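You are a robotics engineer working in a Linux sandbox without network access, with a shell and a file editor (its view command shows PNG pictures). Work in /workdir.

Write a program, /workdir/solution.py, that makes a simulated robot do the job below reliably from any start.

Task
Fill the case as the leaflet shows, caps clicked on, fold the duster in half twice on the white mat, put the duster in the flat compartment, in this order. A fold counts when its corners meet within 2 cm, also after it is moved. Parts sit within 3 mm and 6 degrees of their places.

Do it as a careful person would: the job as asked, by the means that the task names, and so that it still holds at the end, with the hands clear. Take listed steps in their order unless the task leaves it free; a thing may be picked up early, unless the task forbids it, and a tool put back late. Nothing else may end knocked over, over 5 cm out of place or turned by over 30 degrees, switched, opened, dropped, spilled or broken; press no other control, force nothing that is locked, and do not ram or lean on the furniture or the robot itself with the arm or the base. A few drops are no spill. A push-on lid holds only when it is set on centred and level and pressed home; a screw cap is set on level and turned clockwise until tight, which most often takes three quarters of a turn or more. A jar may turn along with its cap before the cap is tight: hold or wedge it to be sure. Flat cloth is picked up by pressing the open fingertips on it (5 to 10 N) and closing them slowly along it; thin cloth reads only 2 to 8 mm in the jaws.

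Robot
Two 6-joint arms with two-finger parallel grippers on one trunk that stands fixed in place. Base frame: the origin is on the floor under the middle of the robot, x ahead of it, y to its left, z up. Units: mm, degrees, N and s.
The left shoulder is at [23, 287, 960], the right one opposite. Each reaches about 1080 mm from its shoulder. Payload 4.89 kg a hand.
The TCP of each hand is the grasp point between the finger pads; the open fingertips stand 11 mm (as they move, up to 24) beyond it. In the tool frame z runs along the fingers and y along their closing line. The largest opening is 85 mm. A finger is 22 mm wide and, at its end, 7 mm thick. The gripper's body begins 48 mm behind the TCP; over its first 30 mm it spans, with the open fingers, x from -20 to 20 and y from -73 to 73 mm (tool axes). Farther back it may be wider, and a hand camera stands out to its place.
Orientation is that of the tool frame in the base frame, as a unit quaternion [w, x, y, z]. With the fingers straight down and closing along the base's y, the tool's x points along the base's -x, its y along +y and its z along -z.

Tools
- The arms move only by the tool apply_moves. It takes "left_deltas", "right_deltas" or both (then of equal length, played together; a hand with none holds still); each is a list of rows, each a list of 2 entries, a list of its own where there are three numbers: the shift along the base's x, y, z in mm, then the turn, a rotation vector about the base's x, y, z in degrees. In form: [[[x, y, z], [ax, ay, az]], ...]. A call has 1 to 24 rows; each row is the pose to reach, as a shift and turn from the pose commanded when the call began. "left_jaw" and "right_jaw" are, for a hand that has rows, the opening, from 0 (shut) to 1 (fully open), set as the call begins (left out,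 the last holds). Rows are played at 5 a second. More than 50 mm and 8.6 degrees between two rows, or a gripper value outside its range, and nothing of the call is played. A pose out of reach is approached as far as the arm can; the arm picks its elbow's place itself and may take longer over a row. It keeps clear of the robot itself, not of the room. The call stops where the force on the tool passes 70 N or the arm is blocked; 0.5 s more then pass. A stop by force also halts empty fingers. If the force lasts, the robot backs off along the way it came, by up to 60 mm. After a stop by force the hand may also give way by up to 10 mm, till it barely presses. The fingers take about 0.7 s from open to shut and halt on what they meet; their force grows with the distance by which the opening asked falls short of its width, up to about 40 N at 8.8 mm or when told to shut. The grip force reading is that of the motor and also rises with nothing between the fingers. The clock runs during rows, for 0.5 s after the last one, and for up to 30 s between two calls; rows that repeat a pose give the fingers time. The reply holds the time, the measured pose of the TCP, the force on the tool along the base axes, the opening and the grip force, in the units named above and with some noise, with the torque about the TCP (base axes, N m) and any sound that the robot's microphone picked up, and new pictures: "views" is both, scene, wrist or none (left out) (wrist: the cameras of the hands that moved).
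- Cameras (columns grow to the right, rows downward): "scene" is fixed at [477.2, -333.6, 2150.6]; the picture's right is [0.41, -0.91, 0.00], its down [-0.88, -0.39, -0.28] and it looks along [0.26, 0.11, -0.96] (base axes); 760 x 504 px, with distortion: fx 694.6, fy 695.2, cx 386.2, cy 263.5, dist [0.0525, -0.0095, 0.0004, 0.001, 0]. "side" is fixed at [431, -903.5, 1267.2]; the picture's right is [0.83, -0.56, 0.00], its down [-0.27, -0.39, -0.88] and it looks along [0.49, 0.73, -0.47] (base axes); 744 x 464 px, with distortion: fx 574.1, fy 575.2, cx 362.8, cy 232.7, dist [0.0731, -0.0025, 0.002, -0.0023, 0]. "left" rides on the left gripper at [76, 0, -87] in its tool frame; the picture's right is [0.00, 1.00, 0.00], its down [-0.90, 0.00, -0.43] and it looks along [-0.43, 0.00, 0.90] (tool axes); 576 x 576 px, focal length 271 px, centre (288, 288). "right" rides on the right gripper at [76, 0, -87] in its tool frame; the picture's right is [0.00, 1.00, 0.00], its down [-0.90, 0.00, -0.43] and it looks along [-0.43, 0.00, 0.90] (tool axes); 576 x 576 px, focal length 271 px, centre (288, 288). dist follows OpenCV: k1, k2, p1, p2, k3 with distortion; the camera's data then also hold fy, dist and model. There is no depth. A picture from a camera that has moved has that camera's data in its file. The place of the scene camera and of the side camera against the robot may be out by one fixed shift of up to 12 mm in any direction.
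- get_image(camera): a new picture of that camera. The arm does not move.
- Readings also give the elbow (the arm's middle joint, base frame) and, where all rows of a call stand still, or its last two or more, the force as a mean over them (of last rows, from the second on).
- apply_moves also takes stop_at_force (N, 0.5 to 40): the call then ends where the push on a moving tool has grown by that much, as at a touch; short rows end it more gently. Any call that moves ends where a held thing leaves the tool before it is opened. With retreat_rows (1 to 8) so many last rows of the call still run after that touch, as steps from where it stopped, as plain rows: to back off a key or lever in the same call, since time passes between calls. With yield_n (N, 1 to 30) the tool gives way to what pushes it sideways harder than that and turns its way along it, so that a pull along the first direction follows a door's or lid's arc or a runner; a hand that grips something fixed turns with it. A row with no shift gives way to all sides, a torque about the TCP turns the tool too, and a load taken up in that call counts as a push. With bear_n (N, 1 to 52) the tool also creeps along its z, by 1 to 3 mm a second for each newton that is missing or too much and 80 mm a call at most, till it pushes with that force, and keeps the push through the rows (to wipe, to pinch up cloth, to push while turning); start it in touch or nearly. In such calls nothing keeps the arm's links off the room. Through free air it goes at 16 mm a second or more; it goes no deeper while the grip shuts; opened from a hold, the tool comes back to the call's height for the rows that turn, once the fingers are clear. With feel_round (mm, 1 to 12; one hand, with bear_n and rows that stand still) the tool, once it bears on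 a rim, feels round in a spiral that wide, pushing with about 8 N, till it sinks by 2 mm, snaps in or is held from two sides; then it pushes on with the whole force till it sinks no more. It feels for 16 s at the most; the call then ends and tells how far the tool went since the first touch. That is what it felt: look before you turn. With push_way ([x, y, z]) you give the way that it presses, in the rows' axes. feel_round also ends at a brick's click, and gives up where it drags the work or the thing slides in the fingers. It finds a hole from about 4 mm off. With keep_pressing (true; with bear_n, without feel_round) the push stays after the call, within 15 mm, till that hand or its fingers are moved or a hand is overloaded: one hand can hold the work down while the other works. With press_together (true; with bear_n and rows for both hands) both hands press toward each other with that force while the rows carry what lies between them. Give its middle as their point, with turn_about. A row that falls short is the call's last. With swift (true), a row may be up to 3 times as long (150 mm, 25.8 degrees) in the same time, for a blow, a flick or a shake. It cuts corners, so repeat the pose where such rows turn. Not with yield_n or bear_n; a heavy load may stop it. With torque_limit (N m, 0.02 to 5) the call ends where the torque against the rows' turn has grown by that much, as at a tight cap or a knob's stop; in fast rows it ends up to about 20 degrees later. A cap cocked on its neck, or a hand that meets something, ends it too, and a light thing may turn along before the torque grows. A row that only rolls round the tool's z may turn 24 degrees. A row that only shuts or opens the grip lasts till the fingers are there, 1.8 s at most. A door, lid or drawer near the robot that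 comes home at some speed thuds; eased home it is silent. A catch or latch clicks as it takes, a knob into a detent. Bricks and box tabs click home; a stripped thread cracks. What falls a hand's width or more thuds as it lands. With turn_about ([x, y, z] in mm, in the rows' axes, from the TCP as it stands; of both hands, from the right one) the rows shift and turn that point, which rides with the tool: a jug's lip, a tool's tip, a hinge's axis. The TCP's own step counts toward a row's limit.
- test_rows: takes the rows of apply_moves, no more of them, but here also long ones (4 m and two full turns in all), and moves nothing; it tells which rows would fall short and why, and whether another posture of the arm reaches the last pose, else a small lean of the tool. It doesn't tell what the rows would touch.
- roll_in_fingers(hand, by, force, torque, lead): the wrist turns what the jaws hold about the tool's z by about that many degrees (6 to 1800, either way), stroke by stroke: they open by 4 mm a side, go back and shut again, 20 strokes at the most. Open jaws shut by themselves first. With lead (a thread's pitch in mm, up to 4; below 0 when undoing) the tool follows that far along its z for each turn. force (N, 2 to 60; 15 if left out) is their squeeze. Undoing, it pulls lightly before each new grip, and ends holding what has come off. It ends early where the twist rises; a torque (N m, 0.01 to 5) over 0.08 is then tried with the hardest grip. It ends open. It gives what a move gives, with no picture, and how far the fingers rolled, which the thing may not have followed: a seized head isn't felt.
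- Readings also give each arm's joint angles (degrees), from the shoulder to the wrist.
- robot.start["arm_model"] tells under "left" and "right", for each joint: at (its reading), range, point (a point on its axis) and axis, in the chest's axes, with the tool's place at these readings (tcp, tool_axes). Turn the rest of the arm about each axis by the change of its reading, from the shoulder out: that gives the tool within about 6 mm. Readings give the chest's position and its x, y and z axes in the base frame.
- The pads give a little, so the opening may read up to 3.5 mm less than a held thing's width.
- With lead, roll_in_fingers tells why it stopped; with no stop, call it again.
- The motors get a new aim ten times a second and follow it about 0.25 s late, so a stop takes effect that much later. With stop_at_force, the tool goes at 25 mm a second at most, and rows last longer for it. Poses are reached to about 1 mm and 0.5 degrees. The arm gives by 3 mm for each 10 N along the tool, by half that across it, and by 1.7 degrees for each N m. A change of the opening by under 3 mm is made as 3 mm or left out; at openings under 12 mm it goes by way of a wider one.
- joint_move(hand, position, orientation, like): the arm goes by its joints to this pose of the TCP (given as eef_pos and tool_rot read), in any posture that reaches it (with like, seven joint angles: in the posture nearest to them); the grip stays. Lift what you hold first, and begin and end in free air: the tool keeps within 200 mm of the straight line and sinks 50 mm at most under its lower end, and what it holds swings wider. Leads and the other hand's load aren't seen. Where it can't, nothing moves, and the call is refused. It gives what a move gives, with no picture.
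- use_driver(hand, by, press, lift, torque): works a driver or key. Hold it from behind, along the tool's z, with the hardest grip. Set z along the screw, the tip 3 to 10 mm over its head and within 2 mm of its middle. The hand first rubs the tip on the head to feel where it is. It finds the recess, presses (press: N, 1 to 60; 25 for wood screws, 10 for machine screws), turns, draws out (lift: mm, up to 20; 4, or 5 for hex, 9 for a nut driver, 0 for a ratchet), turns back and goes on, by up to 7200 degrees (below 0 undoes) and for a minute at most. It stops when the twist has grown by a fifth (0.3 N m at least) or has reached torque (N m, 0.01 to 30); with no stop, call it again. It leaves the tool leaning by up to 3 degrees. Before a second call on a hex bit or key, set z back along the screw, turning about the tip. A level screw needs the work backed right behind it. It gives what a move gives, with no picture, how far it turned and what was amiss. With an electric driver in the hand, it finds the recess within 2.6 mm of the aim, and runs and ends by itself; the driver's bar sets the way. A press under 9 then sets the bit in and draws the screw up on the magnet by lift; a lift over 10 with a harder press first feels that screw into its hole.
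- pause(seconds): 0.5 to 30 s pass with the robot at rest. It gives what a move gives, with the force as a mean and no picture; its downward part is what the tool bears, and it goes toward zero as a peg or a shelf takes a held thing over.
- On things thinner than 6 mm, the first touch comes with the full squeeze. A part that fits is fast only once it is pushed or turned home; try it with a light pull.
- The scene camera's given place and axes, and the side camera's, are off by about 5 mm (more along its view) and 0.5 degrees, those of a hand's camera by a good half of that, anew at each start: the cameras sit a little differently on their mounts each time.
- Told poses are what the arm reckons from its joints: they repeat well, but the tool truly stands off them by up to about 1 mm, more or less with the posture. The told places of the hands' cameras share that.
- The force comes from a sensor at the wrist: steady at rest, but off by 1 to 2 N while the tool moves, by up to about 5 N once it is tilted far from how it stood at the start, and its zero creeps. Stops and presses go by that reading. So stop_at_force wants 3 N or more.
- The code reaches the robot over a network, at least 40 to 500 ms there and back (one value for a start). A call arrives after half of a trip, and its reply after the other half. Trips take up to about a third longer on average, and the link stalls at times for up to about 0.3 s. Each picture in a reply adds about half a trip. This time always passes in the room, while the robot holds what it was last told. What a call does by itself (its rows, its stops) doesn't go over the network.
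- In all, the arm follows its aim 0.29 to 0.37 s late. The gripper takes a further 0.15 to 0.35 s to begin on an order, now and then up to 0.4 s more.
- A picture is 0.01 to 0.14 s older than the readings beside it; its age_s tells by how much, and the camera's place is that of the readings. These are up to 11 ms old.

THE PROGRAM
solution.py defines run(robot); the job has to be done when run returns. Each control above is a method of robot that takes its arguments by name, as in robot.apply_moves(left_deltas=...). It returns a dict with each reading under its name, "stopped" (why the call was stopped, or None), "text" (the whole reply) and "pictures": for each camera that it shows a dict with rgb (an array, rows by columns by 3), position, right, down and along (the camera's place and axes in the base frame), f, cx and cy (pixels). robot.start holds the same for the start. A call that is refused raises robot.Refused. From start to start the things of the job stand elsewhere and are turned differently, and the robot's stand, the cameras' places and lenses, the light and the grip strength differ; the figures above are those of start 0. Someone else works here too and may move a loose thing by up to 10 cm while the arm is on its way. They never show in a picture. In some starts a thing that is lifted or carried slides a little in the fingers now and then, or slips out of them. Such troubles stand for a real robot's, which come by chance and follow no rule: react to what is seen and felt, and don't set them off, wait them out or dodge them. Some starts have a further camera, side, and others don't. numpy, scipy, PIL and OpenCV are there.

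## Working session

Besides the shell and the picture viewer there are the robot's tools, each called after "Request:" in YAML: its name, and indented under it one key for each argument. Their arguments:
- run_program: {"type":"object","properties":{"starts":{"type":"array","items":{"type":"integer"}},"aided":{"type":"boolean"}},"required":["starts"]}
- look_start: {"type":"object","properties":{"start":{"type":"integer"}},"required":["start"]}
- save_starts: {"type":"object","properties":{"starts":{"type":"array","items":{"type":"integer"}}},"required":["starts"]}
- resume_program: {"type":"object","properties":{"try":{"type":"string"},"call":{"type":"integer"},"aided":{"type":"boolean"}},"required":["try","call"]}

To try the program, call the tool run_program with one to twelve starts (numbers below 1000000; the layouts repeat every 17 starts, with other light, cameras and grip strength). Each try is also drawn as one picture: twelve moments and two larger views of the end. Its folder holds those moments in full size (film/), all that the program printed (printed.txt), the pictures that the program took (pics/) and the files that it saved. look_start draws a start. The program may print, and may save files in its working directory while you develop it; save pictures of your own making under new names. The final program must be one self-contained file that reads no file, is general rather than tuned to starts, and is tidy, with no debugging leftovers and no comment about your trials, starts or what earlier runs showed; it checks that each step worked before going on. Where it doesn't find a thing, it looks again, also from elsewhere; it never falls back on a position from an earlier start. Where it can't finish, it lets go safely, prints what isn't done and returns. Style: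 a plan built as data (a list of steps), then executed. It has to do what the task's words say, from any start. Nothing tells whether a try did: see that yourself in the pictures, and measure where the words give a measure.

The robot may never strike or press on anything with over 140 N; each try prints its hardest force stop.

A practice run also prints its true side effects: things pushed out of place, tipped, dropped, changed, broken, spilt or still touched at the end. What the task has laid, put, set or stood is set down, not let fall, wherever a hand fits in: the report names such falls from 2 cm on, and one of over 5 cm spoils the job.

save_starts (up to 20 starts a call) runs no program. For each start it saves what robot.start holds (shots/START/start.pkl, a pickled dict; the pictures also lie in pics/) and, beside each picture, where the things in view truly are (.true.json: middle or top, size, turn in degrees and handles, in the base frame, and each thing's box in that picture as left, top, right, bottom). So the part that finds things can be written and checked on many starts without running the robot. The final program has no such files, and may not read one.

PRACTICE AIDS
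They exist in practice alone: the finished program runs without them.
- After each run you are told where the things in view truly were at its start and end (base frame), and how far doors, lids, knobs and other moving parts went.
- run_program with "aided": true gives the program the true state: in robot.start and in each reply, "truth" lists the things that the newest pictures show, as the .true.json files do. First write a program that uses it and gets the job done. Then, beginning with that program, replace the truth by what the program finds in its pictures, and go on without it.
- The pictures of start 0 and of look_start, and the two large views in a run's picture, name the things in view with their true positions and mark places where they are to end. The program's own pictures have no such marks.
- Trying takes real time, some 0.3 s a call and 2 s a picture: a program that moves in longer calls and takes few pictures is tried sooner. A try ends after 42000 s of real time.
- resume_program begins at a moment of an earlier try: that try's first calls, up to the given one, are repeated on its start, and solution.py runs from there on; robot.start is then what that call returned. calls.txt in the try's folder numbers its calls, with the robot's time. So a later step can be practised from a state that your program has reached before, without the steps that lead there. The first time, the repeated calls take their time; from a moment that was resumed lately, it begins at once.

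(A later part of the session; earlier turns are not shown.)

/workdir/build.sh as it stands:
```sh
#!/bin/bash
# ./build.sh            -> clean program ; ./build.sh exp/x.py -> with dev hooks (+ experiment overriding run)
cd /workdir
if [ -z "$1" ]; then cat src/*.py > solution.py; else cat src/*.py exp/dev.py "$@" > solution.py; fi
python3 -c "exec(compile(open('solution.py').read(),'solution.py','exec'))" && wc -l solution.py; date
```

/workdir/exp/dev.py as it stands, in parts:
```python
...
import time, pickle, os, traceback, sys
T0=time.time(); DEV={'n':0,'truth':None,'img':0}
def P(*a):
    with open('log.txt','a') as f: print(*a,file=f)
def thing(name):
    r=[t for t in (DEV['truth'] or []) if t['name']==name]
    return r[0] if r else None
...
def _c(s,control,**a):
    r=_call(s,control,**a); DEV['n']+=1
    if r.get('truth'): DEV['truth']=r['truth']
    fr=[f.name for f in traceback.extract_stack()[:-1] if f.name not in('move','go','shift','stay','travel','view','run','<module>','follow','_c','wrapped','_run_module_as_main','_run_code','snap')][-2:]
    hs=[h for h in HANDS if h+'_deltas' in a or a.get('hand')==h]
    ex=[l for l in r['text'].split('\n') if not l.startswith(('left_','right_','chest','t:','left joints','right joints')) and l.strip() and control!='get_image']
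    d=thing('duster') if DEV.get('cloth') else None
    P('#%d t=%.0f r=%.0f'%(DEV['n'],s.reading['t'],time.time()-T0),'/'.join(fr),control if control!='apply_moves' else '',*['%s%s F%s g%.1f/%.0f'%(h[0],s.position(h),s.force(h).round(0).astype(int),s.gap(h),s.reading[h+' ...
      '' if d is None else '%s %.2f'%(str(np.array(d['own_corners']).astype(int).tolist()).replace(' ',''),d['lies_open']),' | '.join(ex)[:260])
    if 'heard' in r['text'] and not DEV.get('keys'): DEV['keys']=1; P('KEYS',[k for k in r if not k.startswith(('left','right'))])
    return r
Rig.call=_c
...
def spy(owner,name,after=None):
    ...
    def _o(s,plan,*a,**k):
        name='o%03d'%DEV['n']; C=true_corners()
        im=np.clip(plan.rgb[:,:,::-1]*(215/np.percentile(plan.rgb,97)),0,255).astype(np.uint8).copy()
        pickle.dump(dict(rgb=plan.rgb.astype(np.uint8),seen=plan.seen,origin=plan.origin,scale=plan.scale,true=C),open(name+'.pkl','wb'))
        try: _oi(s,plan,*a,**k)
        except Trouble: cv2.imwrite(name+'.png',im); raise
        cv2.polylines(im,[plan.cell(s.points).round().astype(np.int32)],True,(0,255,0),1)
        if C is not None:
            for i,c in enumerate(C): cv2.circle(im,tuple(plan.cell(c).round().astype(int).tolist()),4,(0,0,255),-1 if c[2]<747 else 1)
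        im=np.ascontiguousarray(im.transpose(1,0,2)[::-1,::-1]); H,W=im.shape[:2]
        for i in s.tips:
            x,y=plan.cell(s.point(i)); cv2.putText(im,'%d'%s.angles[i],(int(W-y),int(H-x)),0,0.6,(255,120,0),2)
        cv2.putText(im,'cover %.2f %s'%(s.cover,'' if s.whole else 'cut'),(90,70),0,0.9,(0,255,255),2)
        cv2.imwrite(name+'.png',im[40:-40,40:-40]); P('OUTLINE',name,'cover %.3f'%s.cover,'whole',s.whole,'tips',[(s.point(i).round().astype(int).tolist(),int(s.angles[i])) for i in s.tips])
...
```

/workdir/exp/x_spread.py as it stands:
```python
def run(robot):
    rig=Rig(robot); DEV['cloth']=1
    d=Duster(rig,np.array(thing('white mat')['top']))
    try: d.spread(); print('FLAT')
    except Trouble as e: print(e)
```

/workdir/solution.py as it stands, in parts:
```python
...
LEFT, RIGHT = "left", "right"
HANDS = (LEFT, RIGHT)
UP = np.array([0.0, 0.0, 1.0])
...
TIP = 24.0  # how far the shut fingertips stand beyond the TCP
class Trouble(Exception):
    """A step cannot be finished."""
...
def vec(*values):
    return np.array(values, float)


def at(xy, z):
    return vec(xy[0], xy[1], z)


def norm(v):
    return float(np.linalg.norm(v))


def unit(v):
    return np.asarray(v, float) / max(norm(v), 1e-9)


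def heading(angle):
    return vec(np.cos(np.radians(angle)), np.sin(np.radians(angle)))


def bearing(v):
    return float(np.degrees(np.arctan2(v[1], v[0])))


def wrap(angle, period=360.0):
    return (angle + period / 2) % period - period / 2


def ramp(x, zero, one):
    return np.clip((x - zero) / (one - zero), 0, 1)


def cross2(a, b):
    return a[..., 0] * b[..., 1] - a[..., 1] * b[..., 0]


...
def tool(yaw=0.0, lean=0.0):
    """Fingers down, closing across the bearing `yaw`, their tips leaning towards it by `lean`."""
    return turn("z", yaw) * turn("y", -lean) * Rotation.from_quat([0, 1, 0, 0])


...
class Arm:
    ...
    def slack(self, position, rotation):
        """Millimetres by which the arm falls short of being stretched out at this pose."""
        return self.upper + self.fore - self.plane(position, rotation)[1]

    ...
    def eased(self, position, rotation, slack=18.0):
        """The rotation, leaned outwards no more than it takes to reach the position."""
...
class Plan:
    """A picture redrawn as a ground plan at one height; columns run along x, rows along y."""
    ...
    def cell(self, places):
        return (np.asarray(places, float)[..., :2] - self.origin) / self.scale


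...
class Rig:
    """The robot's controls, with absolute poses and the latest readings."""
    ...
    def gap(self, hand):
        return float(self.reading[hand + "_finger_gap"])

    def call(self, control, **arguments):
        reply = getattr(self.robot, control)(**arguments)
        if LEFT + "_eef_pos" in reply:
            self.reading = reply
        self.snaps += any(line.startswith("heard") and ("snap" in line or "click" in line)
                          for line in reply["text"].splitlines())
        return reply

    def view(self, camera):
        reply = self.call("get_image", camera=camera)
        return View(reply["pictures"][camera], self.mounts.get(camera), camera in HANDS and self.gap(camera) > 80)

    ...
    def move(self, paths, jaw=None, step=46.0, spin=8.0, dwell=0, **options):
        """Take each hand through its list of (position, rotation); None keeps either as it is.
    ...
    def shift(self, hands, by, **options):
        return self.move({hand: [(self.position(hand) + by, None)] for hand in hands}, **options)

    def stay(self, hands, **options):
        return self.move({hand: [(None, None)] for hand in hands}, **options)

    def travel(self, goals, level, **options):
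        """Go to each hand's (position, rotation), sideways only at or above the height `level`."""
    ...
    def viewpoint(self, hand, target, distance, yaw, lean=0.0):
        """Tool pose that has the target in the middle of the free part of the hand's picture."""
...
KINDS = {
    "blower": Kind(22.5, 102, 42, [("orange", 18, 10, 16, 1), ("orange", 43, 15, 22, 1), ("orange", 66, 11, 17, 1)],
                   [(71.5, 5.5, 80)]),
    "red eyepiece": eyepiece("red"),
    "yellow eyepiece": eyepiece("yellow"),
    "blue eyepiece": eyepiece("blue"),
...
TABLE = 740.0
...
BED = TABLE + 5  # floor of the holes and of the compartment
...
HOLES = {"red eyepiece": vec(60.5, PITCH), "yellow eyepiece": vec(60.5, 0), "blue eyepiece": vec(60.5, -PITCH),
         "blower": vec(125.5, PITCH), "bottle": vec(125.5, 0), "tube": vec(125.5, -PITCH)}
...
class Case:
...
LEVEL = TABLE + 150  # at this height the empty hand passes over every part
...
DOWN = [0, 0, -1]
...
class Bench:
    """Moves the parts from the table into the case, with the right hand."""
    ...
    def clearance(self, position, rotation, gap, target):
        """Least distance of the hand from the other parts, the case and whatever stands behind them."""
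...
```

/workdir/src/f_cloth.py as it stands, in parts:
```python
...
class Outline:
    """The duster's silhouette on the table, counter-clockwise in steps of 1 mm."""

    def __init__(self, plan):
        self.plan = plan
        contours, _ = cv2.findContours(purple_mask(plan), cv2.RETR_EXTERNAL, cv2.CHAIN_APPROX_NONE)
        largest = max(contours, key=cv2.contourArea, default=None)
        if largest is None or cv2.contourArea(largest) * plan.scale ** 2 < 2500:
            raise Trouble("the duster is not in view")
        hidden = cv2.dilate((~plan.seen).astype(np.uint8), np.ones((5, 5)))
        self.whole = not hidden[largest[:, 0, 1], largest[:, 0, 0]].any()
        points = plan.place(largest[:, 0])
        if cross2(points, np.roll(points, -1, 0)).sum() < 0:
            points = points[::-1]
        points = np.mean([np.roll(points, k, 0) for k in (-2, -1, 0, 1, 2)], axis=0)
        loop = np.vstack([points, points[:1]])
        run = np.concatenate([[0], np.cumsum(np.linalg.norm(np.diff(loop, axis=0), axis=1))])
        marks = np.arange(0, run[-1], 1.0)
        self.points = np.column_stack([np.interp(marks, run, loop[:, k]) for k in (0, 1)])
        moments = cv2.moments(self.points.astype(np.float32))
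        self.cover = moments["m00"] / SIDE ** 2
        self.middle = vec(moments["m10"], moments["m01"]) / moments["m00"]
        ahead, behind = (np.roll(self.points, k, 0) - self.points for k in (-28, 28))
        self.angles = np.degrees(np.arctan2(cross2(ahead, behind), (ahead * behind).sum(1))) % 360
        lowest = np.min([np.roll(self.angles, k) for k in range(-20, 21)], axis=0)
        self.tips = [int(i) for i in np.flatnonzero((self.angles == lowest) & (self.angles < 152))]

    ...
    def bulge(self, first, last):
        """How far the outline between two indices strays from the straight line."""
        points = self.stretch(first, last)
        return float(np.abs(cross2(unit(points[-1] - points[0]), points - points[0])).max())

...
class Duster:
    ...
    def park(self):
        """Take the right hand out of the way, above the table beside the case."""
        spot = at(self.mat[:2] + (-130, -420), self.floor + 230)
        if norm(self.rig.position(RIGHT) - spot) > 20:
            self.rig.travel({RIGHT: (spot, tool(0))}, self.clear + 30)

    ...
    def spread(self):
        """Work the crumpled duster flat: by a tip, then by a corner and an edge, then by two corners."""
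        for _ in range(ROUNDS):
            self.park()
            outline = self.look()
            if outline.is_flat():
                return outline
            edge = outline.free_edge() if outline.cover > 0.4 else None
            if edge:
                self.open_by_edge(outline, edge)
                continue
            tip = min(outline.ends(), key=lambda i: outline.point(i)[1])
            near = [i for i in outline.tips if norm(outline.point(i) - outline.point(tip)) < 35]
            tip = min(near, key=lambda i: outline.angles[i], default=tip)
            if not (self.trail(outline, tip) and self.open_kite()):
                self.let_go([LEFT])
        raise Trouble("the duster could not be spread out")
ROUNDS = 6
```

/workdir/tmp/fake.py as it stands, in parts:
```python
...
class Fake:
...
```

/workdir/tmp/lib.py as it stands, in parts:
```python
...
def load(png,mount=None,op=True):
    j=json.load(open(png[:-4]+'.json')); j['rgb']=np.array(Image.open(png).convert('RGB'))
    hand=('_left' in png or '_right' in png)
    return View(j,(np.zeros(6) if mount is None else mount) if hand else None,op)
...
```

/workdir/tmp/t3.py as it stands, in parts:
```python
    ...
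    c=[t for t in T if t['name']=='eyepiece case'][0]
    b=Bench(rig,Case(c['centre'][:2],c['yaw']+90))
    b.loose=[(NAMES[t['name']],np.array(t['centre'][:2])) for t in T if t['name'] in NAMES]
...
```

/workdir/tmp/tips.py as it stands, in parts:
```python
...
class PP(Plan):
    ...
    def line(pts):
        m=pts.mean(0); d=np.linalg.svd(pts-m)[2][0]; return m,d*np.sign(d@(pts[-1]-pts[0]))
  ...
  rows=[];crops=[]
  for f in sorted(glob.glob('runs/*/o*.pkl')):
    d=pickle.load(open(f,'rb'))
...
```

```bash
cd /workdir && sed -i "s/b=Bench(rig,Case(c\['centre'\]\[:2\],c\['yaw'\]+90))/b=Bench(rig); b.case=Case(c['centre'][:2],c['yaw']+90)/" tmp/t3.py && (cd tmp; python3 t3.py 2>&1 | cut -c1-200 | tail -18)
mkdir -p old && mv src/f_cloth.py old/f_cloth_v1.py
cat > src/f_outline.py <<'EOF'


# ---------------------------------------------------------------- the duster's outline

SIDE = 270.0  # side of the duster


def purple_mask(plan):
    rgb = cv2.GaussianBlur(plan.rgb, (0, 0), 0.8)
    grey = rgb.min(-1)
    white = np.median(rgb[plan.seen & (grey >= np.percentile(grey[plan.seen], 93))], axis=0)
    r, g, b = np.moveaxis(rgb * (200 / np.maximum(white, 1)), -1, 0)
    mask = (((r + b) / 2 - g) > 0.16 * (g + 25)) & (r > 0.97 * g) & (b > 1.08 * g) & (r < 1.25 * b)
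    return cv2.morphologyEx((mask & plan.seen).astype(np.uint8), cv2.MORPH_CLOSE, np.ones((3, 3)))


def fit_line(points):
    """A point on the line through the points, and its direction from the first to the last."""
    middle = points.mean(0)
    along = np.linalg.svd(points - middle, full_matrices=False)[2][0]
    return middle, along * np.sign(along @ (points[-1] - points[0]))


def meet(first, second):
    return first[0] + first[1] * cross2(second[0] - first[0], second[1]) / (cross2(first[1], second[1]) + 1e-9)


@dataclass
class Tip:
    """A place where the outline comes to a point."""
    index: int
    place: np.ndarray
    inward: np.ndarray
    angle: float
    legs: list  # how far the outline runs straight from here, counter-clockwise and clockwise
    room: float  # how far inwards the cloth is smooth
    shade: float  # how much darker the ground is beside it, which tells of thickness

    @property
    def score(self):
        """How much this looks like one of the duster's own corners, lying free."""
        return float((0.1 + 0.9 * ramp(self.room, 8, 32)) * (0.1 + 0.9 * ramp(abs(self.angle - 88), 30, 10))
                     * (0.15 + 0.85 * ramp(self.shade, 0.2, 0.05)) * ramp(min(self.legs), 8, 28))


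class Outline:
    """The duster's silhouette on the table, counter-clockwise in steps of 1 mm."""

    def __init__(self, plan):
        self.plan = plan
        contours, _ = cv2.findContours(purple_mask(plan), cv2.RETR_EXTERNAL, cv2.CHAIN_APPROX_NONE)
        largest = max(contours, key=cv2.contourArea, default=None)
        if largest is None or cv2.contourArea(largest) * plan.scale ** 2 < 2500:
            raise Trouble("the duster is not in view")
        self.hidden = cv2.dilate((~plan.seen).astype(np.uint8), np.ones((7, 7)))
        self.whole = not self.hidden[largest[:, 0, 1], largest[:, 0, 0]].any()
        points = plan.place(largest[:, 0])
        if cross2(points, np.roll(points, -1, 0)).sum() < 0:
            points = points[::-1]
        points = np.mean([np.roll(points, k, 0) for k in (-2, -1, 0, 1, 2)], axis=0)
        loop = np.vstack([points, points[:1]])
        run = np.concatenate([[0], np.cumsum(np.linalg.norm(np.diff(loop, axis=0), axis=1))])
        self.points = np.column_stack([np.interp(np.arange(0, run[-1]), run, loop[:, k]) for k in (0, 1)])
        moments = cv2.moments(self.points.astype(np.float32))
        self.cover = moments["m00"] / SIDE ** 2
        self.middle = vec(moments["m10"], moments["m01"]) / moments["m00"]
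        self.light = np.log(cv2.GaussianBlur(plan.rgb.sum(-1), (0, 0), 1.2) + 10)
        self.slope = np.hypot(cv2.Sobel(self.light, -1, 1, 0), cv2.Sobel(self.light, -1, 0, 1)) / 8
        ahead, behind = (np.roll(self.points, k, 0) - self.points for k in (-13, 13))
        angles = np.degrees(np.arctan2(cross2(ahead, behind), (ahead * behind).sum(1))) % 360
        lowest = np.min([np.roll(angles, k) for k in range(-12, 13)], axis=0)
        self.tips = [self.tip(int(i)) for i in np.flatnonzero((angles == lowest) & (angles < 140))
                     if not self.sample(self.hidden, self.points[i])]

    def sample(self, image, places):
        cells = np.clip(self.plan.cell(places).round().astype(int), 0, np.array(image.shape[::-1]) - 1)
        return image[cells[..., 1], cells[..., 0]]

    def point(self, index):
        return self.points[index % len(self.points)]

    def straight(self, index, way):
        """How far the outline runs straight from an index on, and the line that it starts along."""
        for length in range(16, 130, 4):
            points = self.point(index + way * np.arange(4, length + 5))
            middle, along = fit_line(points)
            if np.abs(cross2(along, points - middle)).max() > 1.2 + length / 100:
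                break
        return length, fit_line(self.point(index + way * np.arange(4, min(length, 36) + 1)))

    def tip(self, index):
        legs, lines = zip(*(self.straight(index, way) for way in (1, -1)))
        ahead, behind = (along for _, along in lines)
        angle = (bearing(behind) - bearing(ahead)) % 360
        inward, place = heading(bearing(ahead) + angle / 2), meet(*lines)
        if norm(place - self.point(index)) > 7:
            place = self.point(index)
        a, b = np.mgrid[0:60:1.5, 0:60:1.5]
        inside = place + inward * 6.5 + a[..., None] * ahead + b[..., None] * behind
        creases = ((inside - place) @ inward)[self.sample(self.slope, inside) > 0.022]
        shades = []
        for along, side in ((ahead, -90), (behind, 90)):
            edge, out = place + np.arange(6, 26)[:, None] * along, heading(bearing(along) + side)
            shades.append(abs(np.mean(self.sample(self.light, edge + out * 18)
                                      - self.sample(self.light, edge + out * 4.5))))
        return Tip(index, place, inward, angle, list(legs), np.sort(np.r_[creases, [70] * 3])[2], min(shades))

    def bulge(self, first, last):
        """How far the outline between two indices strays from the straight line."""
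        points = self.point(np.arange(first, first + (last - first) % len(self.points) + 1))
        return float(np.abs(cross2(unit(points[-1] - points[0]), points - points[0])).max())

    def edges(self):
        """(likelihood, first tip, last tip) for what may be whole edges of the duster, counter-clockwise."""
        found = []
        for first, last in itertools.permutations(self.tips, 2):
            chord = last.place - first.place
            askew = max(abs(wrap(bearing(tip.inward) - bearing(chord) - angle))
                        for tip, angle in ((first, 45), (last, 135)))
            fit = (ramp(norm(chord) / SIDE, 0.8, 0.95) * ramp(norm(chord) / SIDE, 1.08, 1.03) * ramp(askew, 50, 15)
                   * ramp(self.bulge(first.index, last.index), 70, 15))
            found.append((fit * np.sqrt(first.score * last.score), first, last))
        return sorted((edge for edge in found if edge[0] > 0.2), key=lambda edge: -edge[0])

    def corners(self):
        """The corners of the four-sided shape that fits the outline, counter-clockwise from the near right."""
        box = cv2.boxPoints(cv2.minAreaRect(self.points.astype(np.float32))).astype(float)
        box = np.array(sorted(box, key=lambda corner: bearing(corner - self.middle)))
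        marks = [int(np.linalg.norm(self.points - corner, axis=1).argmin()) for corner in box]
        sides = []
        for first, last in zip(marks, np.roll(marks, -1)):
            length = max((last - first) % len(self.points), 20)
            sides.append(fit_line(self.point(first + np.arange(length // 10, length - length // 10))))
        return np.array([meet(sides[i - 1], sides[i]) for i in range(4)])

    def is_flat(self):
        corners = self.corners()
        sides = np.linalg.norm(corners - np.roll(corners, 1, 0), axis=1)
        gaps = [np.linalg.norm(self.points - corner, axis=1).min() for corner in corners]
        return self.whole and self.cover > 0.93 and sides.min() > 0.95 * SIDE and max(gaps) < 9
EOF
cat > src/g_duster.py <<'EOF'


# ---------------------------------------------------------------- handling the duster

class Duster:
    """Spreads, folds and moves the duster."""

    def __init__(self, rig, bench):
        self.rig, self.bench = rig, bench
        self.mat = None
        self.floor = TABLE + 2
        self.inwards = {}  # for each hand that holds the cloth: where the cloth lay from it, in the tool frame

    # ---- looking

    def look(self, hand=LEFT, target=None, distance=390):
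        rig = self.rig
        target = at(self.mat if target is None else target, self.floor)
        yaw = 0.0 if hand == LEFT else rig.arms[hand].radial(target)
        rig.travel({hand: rig.viewpoint(hand, target, distance, yaw)}, LEVEL)
        return Outline(Plan(rig.view(hand), self.mat, 340, self.floor + 1))

    def park(self):
        """Take the right hand out of the way, above the table beside the case."""
        spot = at(self.mat + (-60, -400), self.floor + 230)
        if norm(self.rig.position(RIGHT) - spot) > 20:
            self.rig.travel({RIGHT: (spot, tool(0))}, LEVEL + 30)

    # ---- holding

    def tips(self, hand):
        return self.rig.position(hand) + self.rig.rotation(hand).apply(UP) * TIP

    def yaw(self, hand):
        return bearing(self.rig.rotation(hand).apply(vec(0, 1, 0))) - 90

    def grip_pose(self, hand, spot, closing, then_turn=0.0):
        """(cost, position, rotation) with the fingertips on the mat at a spot, closing along a direction."""
        arm, options = self.rig.arms[hand], [(np.inf, 0, None, None)]
        for side, swing, lean in itertools.product((90, -90), (0, 12, -12, 24, -24, 40, -40), range(-40, 41, 8)):
            yaw = bearing(closing) + side + swing
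            rotation = tool(yaw, lean)
            tips = at(spot + heading(yaw) * np.clip(lean, -9, 9), self.floor + 11 * abs(np.sin(np.radians(lean))))
            position = tips - rotation.apply(UP) * TIP
            twist = arm.twist(position, rotation)
            if arm.slack(position, rotation) > 12 and abs(twist) < 155:
                room = self.bench.clearance(position, rotation, 40, spot)
                cost = (abs(swing) + abs(lean) + abs(twist) / 20 + max(abs(twist - then_turn) - 130, 0)
                        + 10 * max(12 - room, 0))
                options.append((cost, len(options), position, rotation))
        cost, _, position, rotation = min(options)
        return cost, position, rotation

    def pinch(self, grips, opening=30, force=10, then_turn=0.0):
        """Pinch the cloth at each hand's (spot, direction into the cloth); returns whether all hold it."""
        rig = self.rig
        poses = {hand: self.grip_pose(hand, *grip, then_turn) for hand, grip in grips.items()}
        if max(cost for cost, _, _ in poses.values()) > 200:
            return False
        rig.travel({hand: (p + UP * 45, r) for hand, (_, p, r) in poses.items()}, LEVEL, jaw=opening)
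        rig.move({hand: [(p + UP * 1.5, r)] for hand, (_, p, r) in poses.items()}, step=22)
        rig.stay(grips, bear_n=force, push_way=DOWN, dwell=2)
        rig.stay(grips, bear_n=force, push_way=DOWN, dwell=1, jaw=0)
        rig.shift(grips, UP * 14, step=8, jaw=0)
        for hand, (_, inward) in grips.items():
            self.inwards[hand] = rig.rotation(hand).inv().apply(at(inward, 0))
        return self.holds(grips)

    def holds(self, hands):
        return all(self.rig.gap(hand) > 0.45 for hand in hands)

    def let_go(self, hands):
        self.rig.stay(hands, jaw=32, dwell=1)
        self.rig.shift(hands, UP * 60, step=30)
        for hand in hands:
            self.inwards.pop(hand, None)

    def carry(self, paths, **options):
        """Move the fingertips along paths of (point, yaw); returns whether the cloth stayed in."""
        poses = {hand: [] for hand in paths}
        for hand, path in paths.items():
            for point, yaw in path:
                rotation = self.rig.arms[hand].eased(point + UP * TIP, tool(yaw), 25)
                poses[hand].append((point - rotation.apply(UP) * TIP, rotation))
        self.rig.move(poses, **options)
        return self.holds(paths)

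    def yaw_for(self, hand, inward, place):
        """The yaw at which the cloth leaves the fingers in a direction, as far as the wrist allows."""
        radial = self.rig.arms[hand].radial(place)
        yaw = inward - bearing(tool(0).apply(self.inwards[hand]))
        return radial + np.clip(wrap(yaw - radial), -135, 135)

    # ---- spreading

    def corner_grip(self, tip):
        depth = np.clip(tip.room - 4, 24, 34)
        return tip.place + tip.inward * (depth - 15), tip.inward

    def trail(self):
        """Hang the duster from the left hand and lay it out along the mat, keeping hold."""
        x, y = self.mat + (-45, -150)
        yaw = self.yaw_for(LEFT, -90, self.mat)
        return self.carry({LEFT: [(at(self.tips(LEFT), self.floor + 150), self.yaw(LEFT)),
                                  (vec(x, y + 30, self.floor + 400), yaw)]}, dwell=2) and \
            self.carry({LEFT: [(vec(x, y, self.floor + 365), yaw), (vec(x, y + 375, self.floor + 16), yaw)]}, step=36)

    def drape(self, way, span, middle, drop):
        """Hang the duster from both hands and lay it down, away from the robot (way 1) or towards it (-1).

        The hands end `span` apart round `middle`; `drop` is how far the cloth hangs down.
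        """
        now = {hand: self.tips(hand) for hand in HANDS}
        swing = wrap(bearing(now[LEFT] - now[RIGHT]) - 90)
        first, width = (now[LEFT] + now[RIGHT]) / 2, norm(now[LEFT] - now[RIGHT])
        start = at(middle - (way * (drop - 5), 0), self.floor + drop + 25)
        yaws = {}
        for hand, side in zip(HANDS, (1, -1)):
            radial = self.rig.arms[hand].radial(middle)
            yaws[hand] = radial + vec(wrap(self.yaw(hand) - radial),
                                      self.yaw_for(hand, -side * (90 + 45 * way), middle) - radial)

        def follow(stations, **options):
            return self.carry({hand: [(centre + at(heading(90 + swing * (1 - done)) * side * apart / 2, 0),
                                       np.interp(done, (0, 1), yaws[hand])) for centre, apart, done in stations]
                               for hand, side in zip(HANDS, (1, -1))}, **options)

        raised, loose = at(first, self.floor + 130), min(width, span) - 12
        if not follow([(raised, loose, 0)] + [(raised + (start - raised) * f, loose, f) for f in (1 / 3, 2 / 3, 1)]):
            return False
        follow([(start, span + 30, 1)], stop_at_force=4)
        span = norm(self.tips(LEFT) - self.tips(RIGHT)) - 6
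        return self.holds(HANDS) and follow([(start + (way * 12, 0, -25), span, 1),
                                             (at(middle, self.floor + 14), span, 1)], step=34)

    def lay_flat(self, way):
        return self.drape(way, SIDE - 45, self.mat + (way * (SIDE / 2 - 22) - 18, -10), SIDE - 20)

    def open_by_edge(self, first, last):
        """Take both ends of an edge and lay the duster out from it."""
        chord = bearing(last.place - first.place)
        way = 1 if abs(wrap(chord - 105)) < 90 else -1
        ends = dict(zip((RIGHT, LEFT)[::way], (first, last)))
        if self.pinch({hand: self.corner_grip(tip) for hand, tip in ends.items()}, then_turn=wrap(90 * way - chord)):
            self.lay_flat(way)

    def open_from_corner(self):
        """With the duster trailing from the left hand, work the right hand's way to a neighbouring corner."""
        for stage in range(2):
            held = self.tips(LEFT)[:2]
            outline = self.look(RIGHT, self.mat + (-30, 20 * stage - 10), 340)
            reach = lambda tip: norm(tip.place - held) / SIDE
            neighbours = [tip for tip in outline.tips if 0.8 < reach(tip) < 1.0 and tip.score > 0.45
                          and 20 < abs(wrap(bearing(held - tip.place) - bearing(tip.inward))) < 70]
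            if neighbours:
                tip = max(neighbours, key=lambda tip: tip.score)
                way = 1 if cross2(held - tip.place, tip.inward) > 0 else -1
                if self.pinch({RIGHT: self.corner_grip(tip)}, then_turn=wrap(90 - bearing(held - tip.place))):
                    self.lay_flat(way)
                return
            tail = max(outline.tips, key=reach, default=None)
            if stage or tail is None or reach(tail) < 1.15:
                return
            way = 1 if min(tail.legs[0], 90) >= min(tail.legs[1], 90) - 15 else -1
            index = tail.index + way * int(np.clip(tail.legs[way < 0] - 15, 70, 105))
            inward = heading(bearing(outline.point(index + 12) - outline.point(index - 12)) + 90)
            spot = outline.point(index) + inward * 19
            if not (self.pinch({RIGHT: (spot, inward)})
                    and self.drape(1, norm(spot - held), self.mat + (95, 60), 225)):
                return
            self.let_go([RIGHT])

    def spread(self):
        """Work the crumpled duster flat: by a tip, then by a corner and an edge, then by two corners."""
        for _ in range(ROUNDS):
            self.park()
            outline = self.look()
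            if outline.is_flat():
                return outline
            edges = outline.edges() if outline.cover > 0.4 else []
            if edges:
                self.open_by_edge(*max(edges, key=lambda edge: edge[0] * (
                    1 - abs(wrap(bearing(edge[2].place - edge[1].place) - 95, 180)) / 200))[1:])
            elif self.pinch({LEFT: self.corner_grip(max(outline.tips, key=lambda tip: tip.score))}) and self.trail():
                self.open_from_corner()
            if self.inwards:
                self.let_go(list(self.inwards))
        raise Trouble("the duster could not be spread out")


ROUNDS = 4
EOF
python3 - <<'EOF'
p='/workdir/exp/dev.py'; s=open(p).read()
i=s.index("        for i in s.tips:"); 
s=s[:i]+'''        def near(t): return '' if C is None else '*%d'%np.linalg.norm(C[:,:2]-t.place,axis=1).argmin() if np.linalg.norm(C[:,:2]-t.place,axis=1).min()<9 else ''
        for t in s.tips:
            x,y=plan.cell(t.place)
            if t.score>0.04: cv2.putText(im,'%d'%(100*t.score),(int(W-y),int(H-x)),0,0.7,(255,120,0),2)
        cv2.putText(im,'cover %.2f %s'%(s.cover,'' if s.whole else 'cut'),(200,90),0,0.9,(0,255,255),2)
        cv2.imwrite(name+'.png',im[60:-60,20:-80]); P('OUTLINE',name,'cover %.3f'%s.cover,'whole',s.whole,'tips',' '.join('%s%s:%.2f'%(t.place.round().astype(int).tolist(),near(t),t.score) for t in s.tips if t.score>0.08 or near(t)),'edges',[round(e[0],2) for e in s.edges()])
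    Outline.__init__=_o
    for _n in ('trail','drape','open_by_edge','open_from_corner'): spy(Duster,_n)
def cloth_setup(robot):
    rig=Rig(robot); DEV['cloth']=1; b=Bench(rig)
    T={t['name']:t for t in json.load(open('/workdir/shots/%d/pics/000_scene.true.json'%LAYOUT(robot)))['things']} if 0 else None
    c=thing('eyepiece case'); m=thing('white mat')
    if c is None or m is None:
        rig.call('get_image',camera='scene'); c=thing('eyepiece case'); m=thing('white mat')
    b.case=Case(c['centre'][:2],c['yaw']+90)
    b.tops={n:BED+KINDS[n].height+3 for n in HOLES}
    d=Duster(rig,b); d.mat=np.array(m['top'][:2])
    return rig,b,d
'''
s=s.replace("""    T={t['name']:t for t in json.load(open('/workdir/shots/%d/pics/000_scene.true.json'%LAYOUT(robot)))['things']} if 0 else None\n""","")
s=s.replace("""'' if d is None else '%s %.2f'%(str(np.array(d['own_corners']).astype(int).tolist()).replace(' ',''),d['lies_open'])""","""'' if d is None else ('%s '%str(np.array(d['own_corners']).astype(int).tolist()).replace(' ','') if DEV['cloth']>1 or control=='get_image' else '')+'%.2f'%d['lies_open']""")
s=s.replace("' | '.join(ex)[:260])","' | '.join(ex).replace('stopped in row','STOP').replace('; the commanded pose','#').split('#')[0].replace('the force on the tool changed by as much as was asked','force')[:200])")
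s=s.replace("""    if 'heard' in r['text'] and not DEV.get('keys'): DEV['keys']=1; P('KEYS',[k for k in r if not k.startswith(('left','right'))])\n""","")
s=s.replace("T0=time.time();","np.set_printoptions(suppress=True)\nT0=time.time();")
open(p,'w').write(s)
open('/workdir/exp/x_spread.py','w').write('''def run(robot):
    rig,b,d=cloth_setup(robot)
    try: o=d.spread(); print('FLAT'); P('FLAT',o.corners().round(1).tolist())
    except Trouble as e: print(e)
''')
EOF
cat tmp/fake.py | head -60; grep -n "truth" runs/007_start2/solution.py | head
```

```text
0 16:40/22 28:20/13 32:50/8 0:28/14 4:48/11 8:24/11 16:27/16 12:40/12 0:94/12 4:39/12 8:83/13
1 0:26/24 0:38/16 28:15/7 0:35/14 0:26/13 0:27/11 0:29/16 0:69/13 0:28/11 0:62/12 0:167/13
2 0:40/24 0:62/16 28:16/7 0:45/14 0:26/13 0:51/11 4:55/16 0:119/13 0:47/11 0:112/12 0:26/13
3 0:39/19 0:66/16 28:12/8 0:46/14 -12:23/11 -16:62/10 0:28/16 0:43/12 -4:169/13 0:25/12 0:45/12
4 0:38/24 0:24/13 28:22/7 0:39/14 0:42/12 0:56/12 0:52/16 0:144/12 0:50/12 0:14/13 0:20/12
5 0:39/24 0:36/13 28:23/8 0:56/14 0:41/13 0:13/12 0:81/16 0:27/12 0:49/12 0:81/13 0:64/11
6 0:42/24 0:26/13 28:17/8 0:19/14 0:34/12 0:32/12 0:58/16 0:56/12 0:58/12 0:67/13 0:72/12
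7 0:46/24 0:13/13 28:15/7 0:47/14 0:32/12 0:108/12 0:37/16 0:22/12 0:43/13 0:25/13 0:70/12
8 0:17/24 8:31/14 28:29/8 0:31/14 0:38/12 4:35/12 8:16/17 0:34/13 0:48/13 0:53/11 4:121/12
9 0:39/24 0:27/12 28:13/8 0:44/14 0:56/13 0:43/11 0:42/16 0:61/12 0:19/12 0:45/12 0:101/13
10 0:29/24 0:20/14 28:36/8 0:41/14 0:18/12 0:37/12 0:21/16 0:55/11 0:58/13 0:97/14 0:66/12
11 4:51/24 12:28/13 28:15/8 0:59/14 0:34/12 4:55/12 8:19/16 4:24/12 0:75/11 0:53/12 4:162/12
12 0:28/24 0:64/14 28:33/8 0:38/14 0:37/11 0:60/12 0:24/16 0:32/11 0:54/13 0:110/13 0:157/12
13 0:13/24 0:12/16 28:49/8 0:31/14 0:36/13 0:34/11 0:26/17 0:63/13 0:37/12 0:98/12 0:88/13
14 0:24/24 20:22/14 28:19/7 0:61/14 0:33/13 4:43/11 8:108/16 0:31/12 8:24/12 12:21/12 4:177/13
15 0:38/24 0:29/13 28:31/8 0:31/14 0:45/12 0:30/12 0:161/16 8:26/11 0:70/12 0:31/13 0:26/12
16 0:48/24 0:38/13 28:12/8 0:46/14 0:34/13 0:59/12 0:54/16 0:25/12 0:30/12 0:111/13 0:12/12
46.1391236782074
# kinematic stand-in for the robot: checks row limits and catches crashes before a real try
import pickle, json, sys, os, numpy as np
from scipy.spatial.transform import Rotation as Ro
class Fake:
    class Refused(Exception): pass
    def __init__(s,i):
        s.start=pickle.load(open(f'/workdir/shots/{i}/start.pkl','rb')); s.r=dict(s.start)
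        s.start['truth']=json.load(open(f'/workdir/shots/{i}/pics/000_scene.true.json'))['things']
    def apply_moves(s,**a):
        r=dict(s.r); r['text']=''; r['stopped']=None
        for h in('left','right'):
            if h+'_deltas' not in a: continue
            D=np.array(a[h+'_deltas']); assert len(D)<=24
            Z=np.concatenate([np.zeros((1,2,3)),D]); k=3 if a.get('swift') else 1
            assert np.linalg.norm(np.diff(Z[:,0],axis=0),axis=1).max()<=50*k
            R=Ro.from_rotvec(Z[:,1],degrees=True); assert np.degrees((R[1:]*R[:-1].inv()).magnitude()).max()<=8.6*k
            r[h+'_eef_pos']=(np.array(r[h+'_eef_pos'])+D[-1,0]).round(1); q=r[h+'_tool_rot']; q=(R[-1]*Ro.from_quat([*q[1:],q[0]])).as_quat(); r[h+'_tool_rot']=[q[3],*q[:3]]
            if h+'_jaw' in a: r[h+'_finger_gap']=max(1.6,85*a[h+'_jaw'])
            r['t']+=len(D)/5/(1+('left_deltas' in a and 'right_deltas' in a))
        r['t']+=.8; s.r=r; return r
    def get_image(s,camera):
        r=dict(s.r); r['pictures']={camera:s.start['pictures']['scene']}; return r
    def pause(s,seconds): return s.r
if __name__=='__main__':
    os.makedirs('/tmp/fk',exist_ok=True); os.chdir('/tmp/fk'); os.system('rm -f /tmp/fk/*')
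    G={}; exec(compile(open('/workdir/solution.py').read(),'solution.py','exec'),G)
    for i in sys.argv[1:]: G['run'](Fake(int(i)))
575:T0=time.time(); DEV={'n':0,'truth':None,'img':0}
579:    r=[t for t in (DEV['truth'] or []) if t['name']==name]
587:    DEV['truth']=robot.start.get('truth'); _init(s,robot)
592:    if r.get('truth'): DEV['truth']=r['truth']
```

```bash
cd /workdir && cat > tmp/t22.py <<'EOF'
from tips import *
class R: pass
r=R(); r.start=pickle.load(open('shots/2/start.pkl','rb')); rig=Rig(r)
print([round(rig.arms[LEFT].twist(vec(700,300,800),tool(y))) for y in (-40,0,40)])
for f in sorted(glob.glob('runs/*/o*.pkl')):
    d=pickle.load(open(f,'rb'))
    o=Outline(PP(d)); C=d['true']
    print(f[5:-4],'%.2f'%o.cover,' '.join('%s%.2f'%('*' if np.linalg.norm(C[:,:2]-t.place,axis=1).min()<9 else '',t.score) for t in sorted(o.tips,key=lambda t:-t.score)[:4]),[round(e[0],2) for e in o.edges()],o.is_flat())
EOF
cd tmp && python3 t22.py
```

```text
[-41, -1, 39]
007_start14/o003 0.20 *0.57 0.43 *0.32 0.01 [] False
007_start14/o012 0.29 *1.00 *0.44 0.13 0.03 [] False
007_start14/o017 0.31 *1.00 *0.68 *0.39 0.34 [] False
007_start14/o026 0.31 0.54 *0.42 0.39 *0.37 [] False
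007_start14/o035 0.34 0.11 0.08 0.06 0.02 [] False
007_start14/o040 0.36 0.26 0.23 0.03 *0.03 [] False
007_start14/o049 0.38 *0.19 0.03 *0.02 0.01 [] False
007_start14/o054 0.38 *0.61 0.03 0.03 0.01 [] False
007_start14/o063 0.36 *0.94 0.26 *0.02 0.01 [] False
007_start14/o075 0.61 *1.00 0.48 *0.10 *0.07 [np.float64(0.32)] False
007_start2/o003 0.22 *0.56 0.48 *0.01 0.01 [] False
007_start2/o012 0.23 *0.75 0.00 [] False
007_start2/o017 0.27 *0.70 *0.49 *0.09 0.03 [np.float64(0.2)] False
007_start2/o026 0.44 *1.00 0.00 0.00 0.00 [] False
007_start2/o031 0.46 *1.00 0.04 0.01 0.01 [] False
007_start2/o040 0.59 *0.89 0.07 0.02 [] False
007_start2/o052 0.71 *0.46 0.17 0.03 0.02 [] False
007_start2/o061 0.46 0.58 0.06 0.04 0.02 [] False
007_start2/o066 0.54 *1.00 0.10 0.04 0.02 [] False
007_start2/o075 0.47 *0.18 0.15 *0.14 0.03 [] False
007_start2/o080 0.52 *0.26 *0.09 0.04 0.02 [] False
007_start2/o089 0.33 0.11 0.01 0.01 [] False
007_start7/o003 0.19 *0.46 0.08 0.04 0.00 [] False
007_start7/o012 0.25 *0.04 0.03 *0.03 0.01 [] False
007_start7/o017 0.26 0.80 0.12 0.09 0.06 [] False
007_start7/o026 0.41 *1.00 *0.09 0.03 0.02 [] False
007_start7/o031 0.40 *1.00 *0.24 0.01 *0.01 [] False
007_start7/o040 0.62 *0.50 *0.41 0.08 0.07 [] False
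007_start7/o045 0.60 *0.83 *0.36 0.15 0.02 [] False
007_start7/o054 0.41 *0.04 0.01 0.01 0.00 [] False
007_start7/o059 0.42 *0.15 *0.09 0.03 0.01 [] False
007_start7/o068 0.33 *0.15 0.02 *0.02 0.00 [] False
007_start7/o073 0.33 0.23 0.21 *0.06 *0.03 [] False
007_start7/o082 0.37 *0.20 *0.01 0.01 0.01 [] False
```

```bash
cd /workdir && sed -i 's/max(abs(twist - then_turn) - 130, 0)/max(abs(twist + then_turn) - 130, 0)/' src/g_duster.py && cat > tmp/fake_cloth.py <<'EOF'
import sys; sys.path.insert(0,'/workdir/tmp')
from fake import *
os.makedirs('/tmp/fk',exist_ok=True); os.chdir('/tmp/fk'); os.system('rm -f /tmp/fk/*')
G={}; exec(compile(open('/workdir/solution.py').read(),'solution.py','exec'),G)
class PP(G['Plan']):
    def __init__(s,d): s._rgb=d['rgb'].astype(np.float32); s.seen=d['seen']; s.origin=d['origin']; s.scale=d['scale']
    rgb=property(lambda s:s._rgb)
seq=sys.argv[2:]
def look(s,*a,**k):
    f=seq.pop(0) if len(seq)>1 else seq[0]
    return G['Outline'](PP(pickle.load(open('/workdir/runs/'+f+'.pkl','rb'))))
G['Duster'].look=look
G['run'](Fake(int(sys.argv[1])))
EOF
./build.sh exp/x_spread.py && python3 tmp/fake_cloth.py 2 007_start2/o003 007_start2/o026 007_start2/o052 007_start2/o052 && cut -c1-170 /tmp/fk/log.txt | head -50; python3 tmp/fake_cloth.py 14 007_start14/o075 && cut -c1-170 /tmp/fk/log.txt | head -16
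```

```text
1348 solution.py
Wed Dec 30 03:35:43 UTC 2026
the duster could not be spread out
#1 t=2 r=0 spread/park  r[ 680. -150.  972.] F[0 0 0] g85.2/0 0.22 
OUTLINE o001 cover 0.220 whole True tips [770, 164]*2:0.56 [762, 195]*3:0.01 [686, 388]:0.48 edges []
#2 t=5 r=0 spread/pinch  l[761.8 166.5 811. ] F[0 0 0] g30.0/0 0.22 
#3 t=6 r=0 spread/pinch  l[761.8 166.5 767.5] F[0 0 0] g30.0/0 0.22 
#4 t=7 r=0 spread/pinch  l[761.8 166.5 767.5] F[0 0 0] g30.0/0 0.22 
#5 t=9 r=0 spread/pinch  l[761.8 166.5 767.5] F[0 0 0] g1.6/0 0.22 
#6 t=10 r=0 spread/pinch  l[761.8 166.5 781.5] F[0 0 0] g1.6/0 0.22 
===== trail []
#7 t=14 r=0 trail/carry  l[ 728.4  148.2 1041. ] F[0 0 0] g1.6/0 0.22 
#8 t=18 r=0 trail/carry  l[ 695.  130. 1166.] F[0 0 0] g1.6/0 0.22 
#9 t=22 r=0 trail/carry  l[695. 475. 782.] F[0 0 0] g1.6/0 0.22 
===== open_from_corner []
OUTLINE o009 cover 0.440 whole False tips [674, 152]:1.00 edges []
#10 t=25 r=0 open_from_corner/pinch  r[706.2 221.9 811. ] F[0 0 0] g30.0/0 0.22 
#11 t=26 r=0 open_from_corner/pinch  r[706.2 221.9 767.5] F[0 0 0] g30.0/0 0.22 
#12 t=28 r=0 open_from_corner/pinch  r[706.2 221.9 767.5] F[0 0 0] g30.0/0 0.22 
#13 t=29 r=0 open_from_corner/pinch  r[706.2 221.9 767.5] F[0 0 0] g1.6/0 0.22 
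#14 t=30 r=0 open_from_corner/pinch  r[706.2 221.9 781.5] F[0 0 0] g1.6/0 0.22 
===== drape [1, 253.35673399165628, 225]
#15 t=35 r=0 drape/carry  l[657.4 450.9 952.7] F[0 0 0] g1.6/0 r[662.3 209.  952.6] F[0 0 0] g1.6/0 0.22 
#16 t=40 r=0 drape/carry  l[ 615.   430.6 1016. ] F[0 0 0] g1.6/0 r[ 615.   189.4 1016. ] F[0 0 0] g1.6/0 0.22 
#17 t=41 r=0 drape/carry  l[ 615.   451.7 1016. ] F[0 0 0] g1.6/0 r[ 615.   168.3 1016. ] F[0 0 0] g1.6/0 0.22 
#18 t=43 r=0 drape/carry  l[835.  448.7 780. ] F[0 0 0] g1.6/0 r[828.5 166.3 778.6] F[0 0 0] g1.6/0 0.22 
#19 t=45 r=0 open_from_corner/let_go  r[828.5 166.3 778.6] F[0 0 0] g32.0/0 0.22 
#20 t=46 r=0 open_from_corner/let_go  r[828.5 166.3 838.6] F[0 0 0] g32.0/0 0.22 
OUTLINE o020 cover 0.705 whole True tips [634, 252]:0.46 [744, 73]:0.17 edges []
#21 t=47 r=0 spread/let_go  l[835.  448.7 780. ] F[0 0 0] g32.0/0 0.22 
#22 t=48 r=0 spread/let_go  l[835.  448.7 840. ] F[0 0 0] g32.0/0 0.22 
#23 t=51 r=0 spread/park  r[ 680. -150.  972.] F[0 0 0] g32.0/0 0.22 
OUTLINE o023 cover 0.705 whole True tips [634, 252]:0.46 [744, 73]:0.17 edges []
#24 t=54 r=0 spread/pinch  l[643.1 249.8 811. ] F[0 0 0] g30.0/0 0.22 
#25 t=55 r=0 spread/pinch  l[643.1 249.8 767.5] F[0 0 0] g30.0/0 0.22 
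#26 t=57 r=0 spread/pinch  l[643.1 249.8 767.5] F[0 0 0] g30.0/0 0.22 
#27 t=58 r=0 spread/pinch  l[643.1 249.8 767.5] F[0 0 0] g1.6/0 0.22 
#28 t=59 r=0 spread/pinch  l[643.1 249.8 781.5] F[0 0 0] g1.6/0 0.22 
===== trail []
#29 t=63 r=0 trail/carry  l[ 695.  130. 1166.] F[0 0 0] g1.6/0 0.22 
#30 t=67 r=0 trail/carry  l[695. 475. 782.] F[0 0 0] g1.6/0 0.22 
===== open_from_corner []
OUTLINE o030 cover 0.705 whole True tips [634, 252]:0.46 [744, 73]:0.17 edges []
#31 t=70 r=1 open_from_corner/pinch  r[859.7 207.5 812.5] F[0 0 0] g30.0/0 0.22 
#32 t=72 r=1 open_from_corner/pinch  r[859.7 207.5 769. ] F[0 0 0] g30.0/0 0.22 
#33 t=73 r=1 open_from_corner/pinch  r[859.7 207.5 769. ] F[0 0 0] g30.0/0 0.22 
#34 t=74 r=1 open_from_corner/pinch  r[859.7 207.5 769. ] F[0 0 0] g1.6/0 0.22 
#35 t=75 r=1 open_from_corner/pinch  r[859.7 207.5 783. ] F[0 0 0] g1.6/0 0.22 
===== drape [1, 309.5203181126317, 225]
#36 t=79 r=1 drape/carry  l[ 615.   455.6 1016. ] F[0 0 0] g1.6/0 r[ 615.   164.4 1016. ] F[0 0 0] g1.6/0 0.22 
#37 t=80 r=1 drape/carry  l[ 615.   479.8 1016. ] F[0 0 0] g1.6/0 r[ 615.   140.2 1016. ] F[0 0 0] g1.6/0 0.22 
#38 t=83 r=1 drape/carry  l[835.  476.8 780. ] F[0 0 0] g1.6/0 r[829.6 139.3 779.1] F[0 0 0] g1.6/0 0.22 
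#39 t=84 r=1 open_from_corner/let_go  r[829.6 139.3 779.1] F[0 0 0] g32.0/0 0.22 
the duster could not be spread out
#1 t=2 r=0 spread/park  r[ 730. -100.  972.] F[0 0 0] g85.2/0 0.21 
OUTLINE o001 cover 0.614 whole True tips [859, 98]:0.10 [952, 157]:0.48 [721, 330]:1.00 edges [np.float64(0.32)]
===== open_by_edge []
OUTLINE o001 cover 0.614 whole True tips [859, 98]:0.10 [952, 157]:0.48 [721, 330]:1.00 edges [np.float64(0.32)]
===== open_by_edge []
OUTLINE o001 cover 0.614 whole True tips [859, 98]:0.10 [952, 157]:0.48 [721, 330]:1.00 edges [np.float64(0.32)]
===== open_by_edge []
OUTLINE o001 cover 0.614 whole True tips [859, 98]:0.10 [952, 157]:0.48 [721, 330]:1.00 edges [np.float64(0.32)]
===== open_by_edge []
```

```bash
cd /workdir && sed -i 's/^ROUNDS = 4/ROUNDS = 2/' src/g_duster.py && cat > exp/x_spread.py <<'EOF'
def run(robot):
    rig,b,d=cloth_setup(robot)
    try: o=d.spread(); print('FLAT'); P('FLAT',o.corners().round(1).tolist())
    except Trouble as e: print(e); d.park(); print(d.look().is_flat())
EOF
./build.sh exp/x_spread.py
```

```text
1348 solution.py
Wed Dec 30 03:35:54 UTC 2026
```

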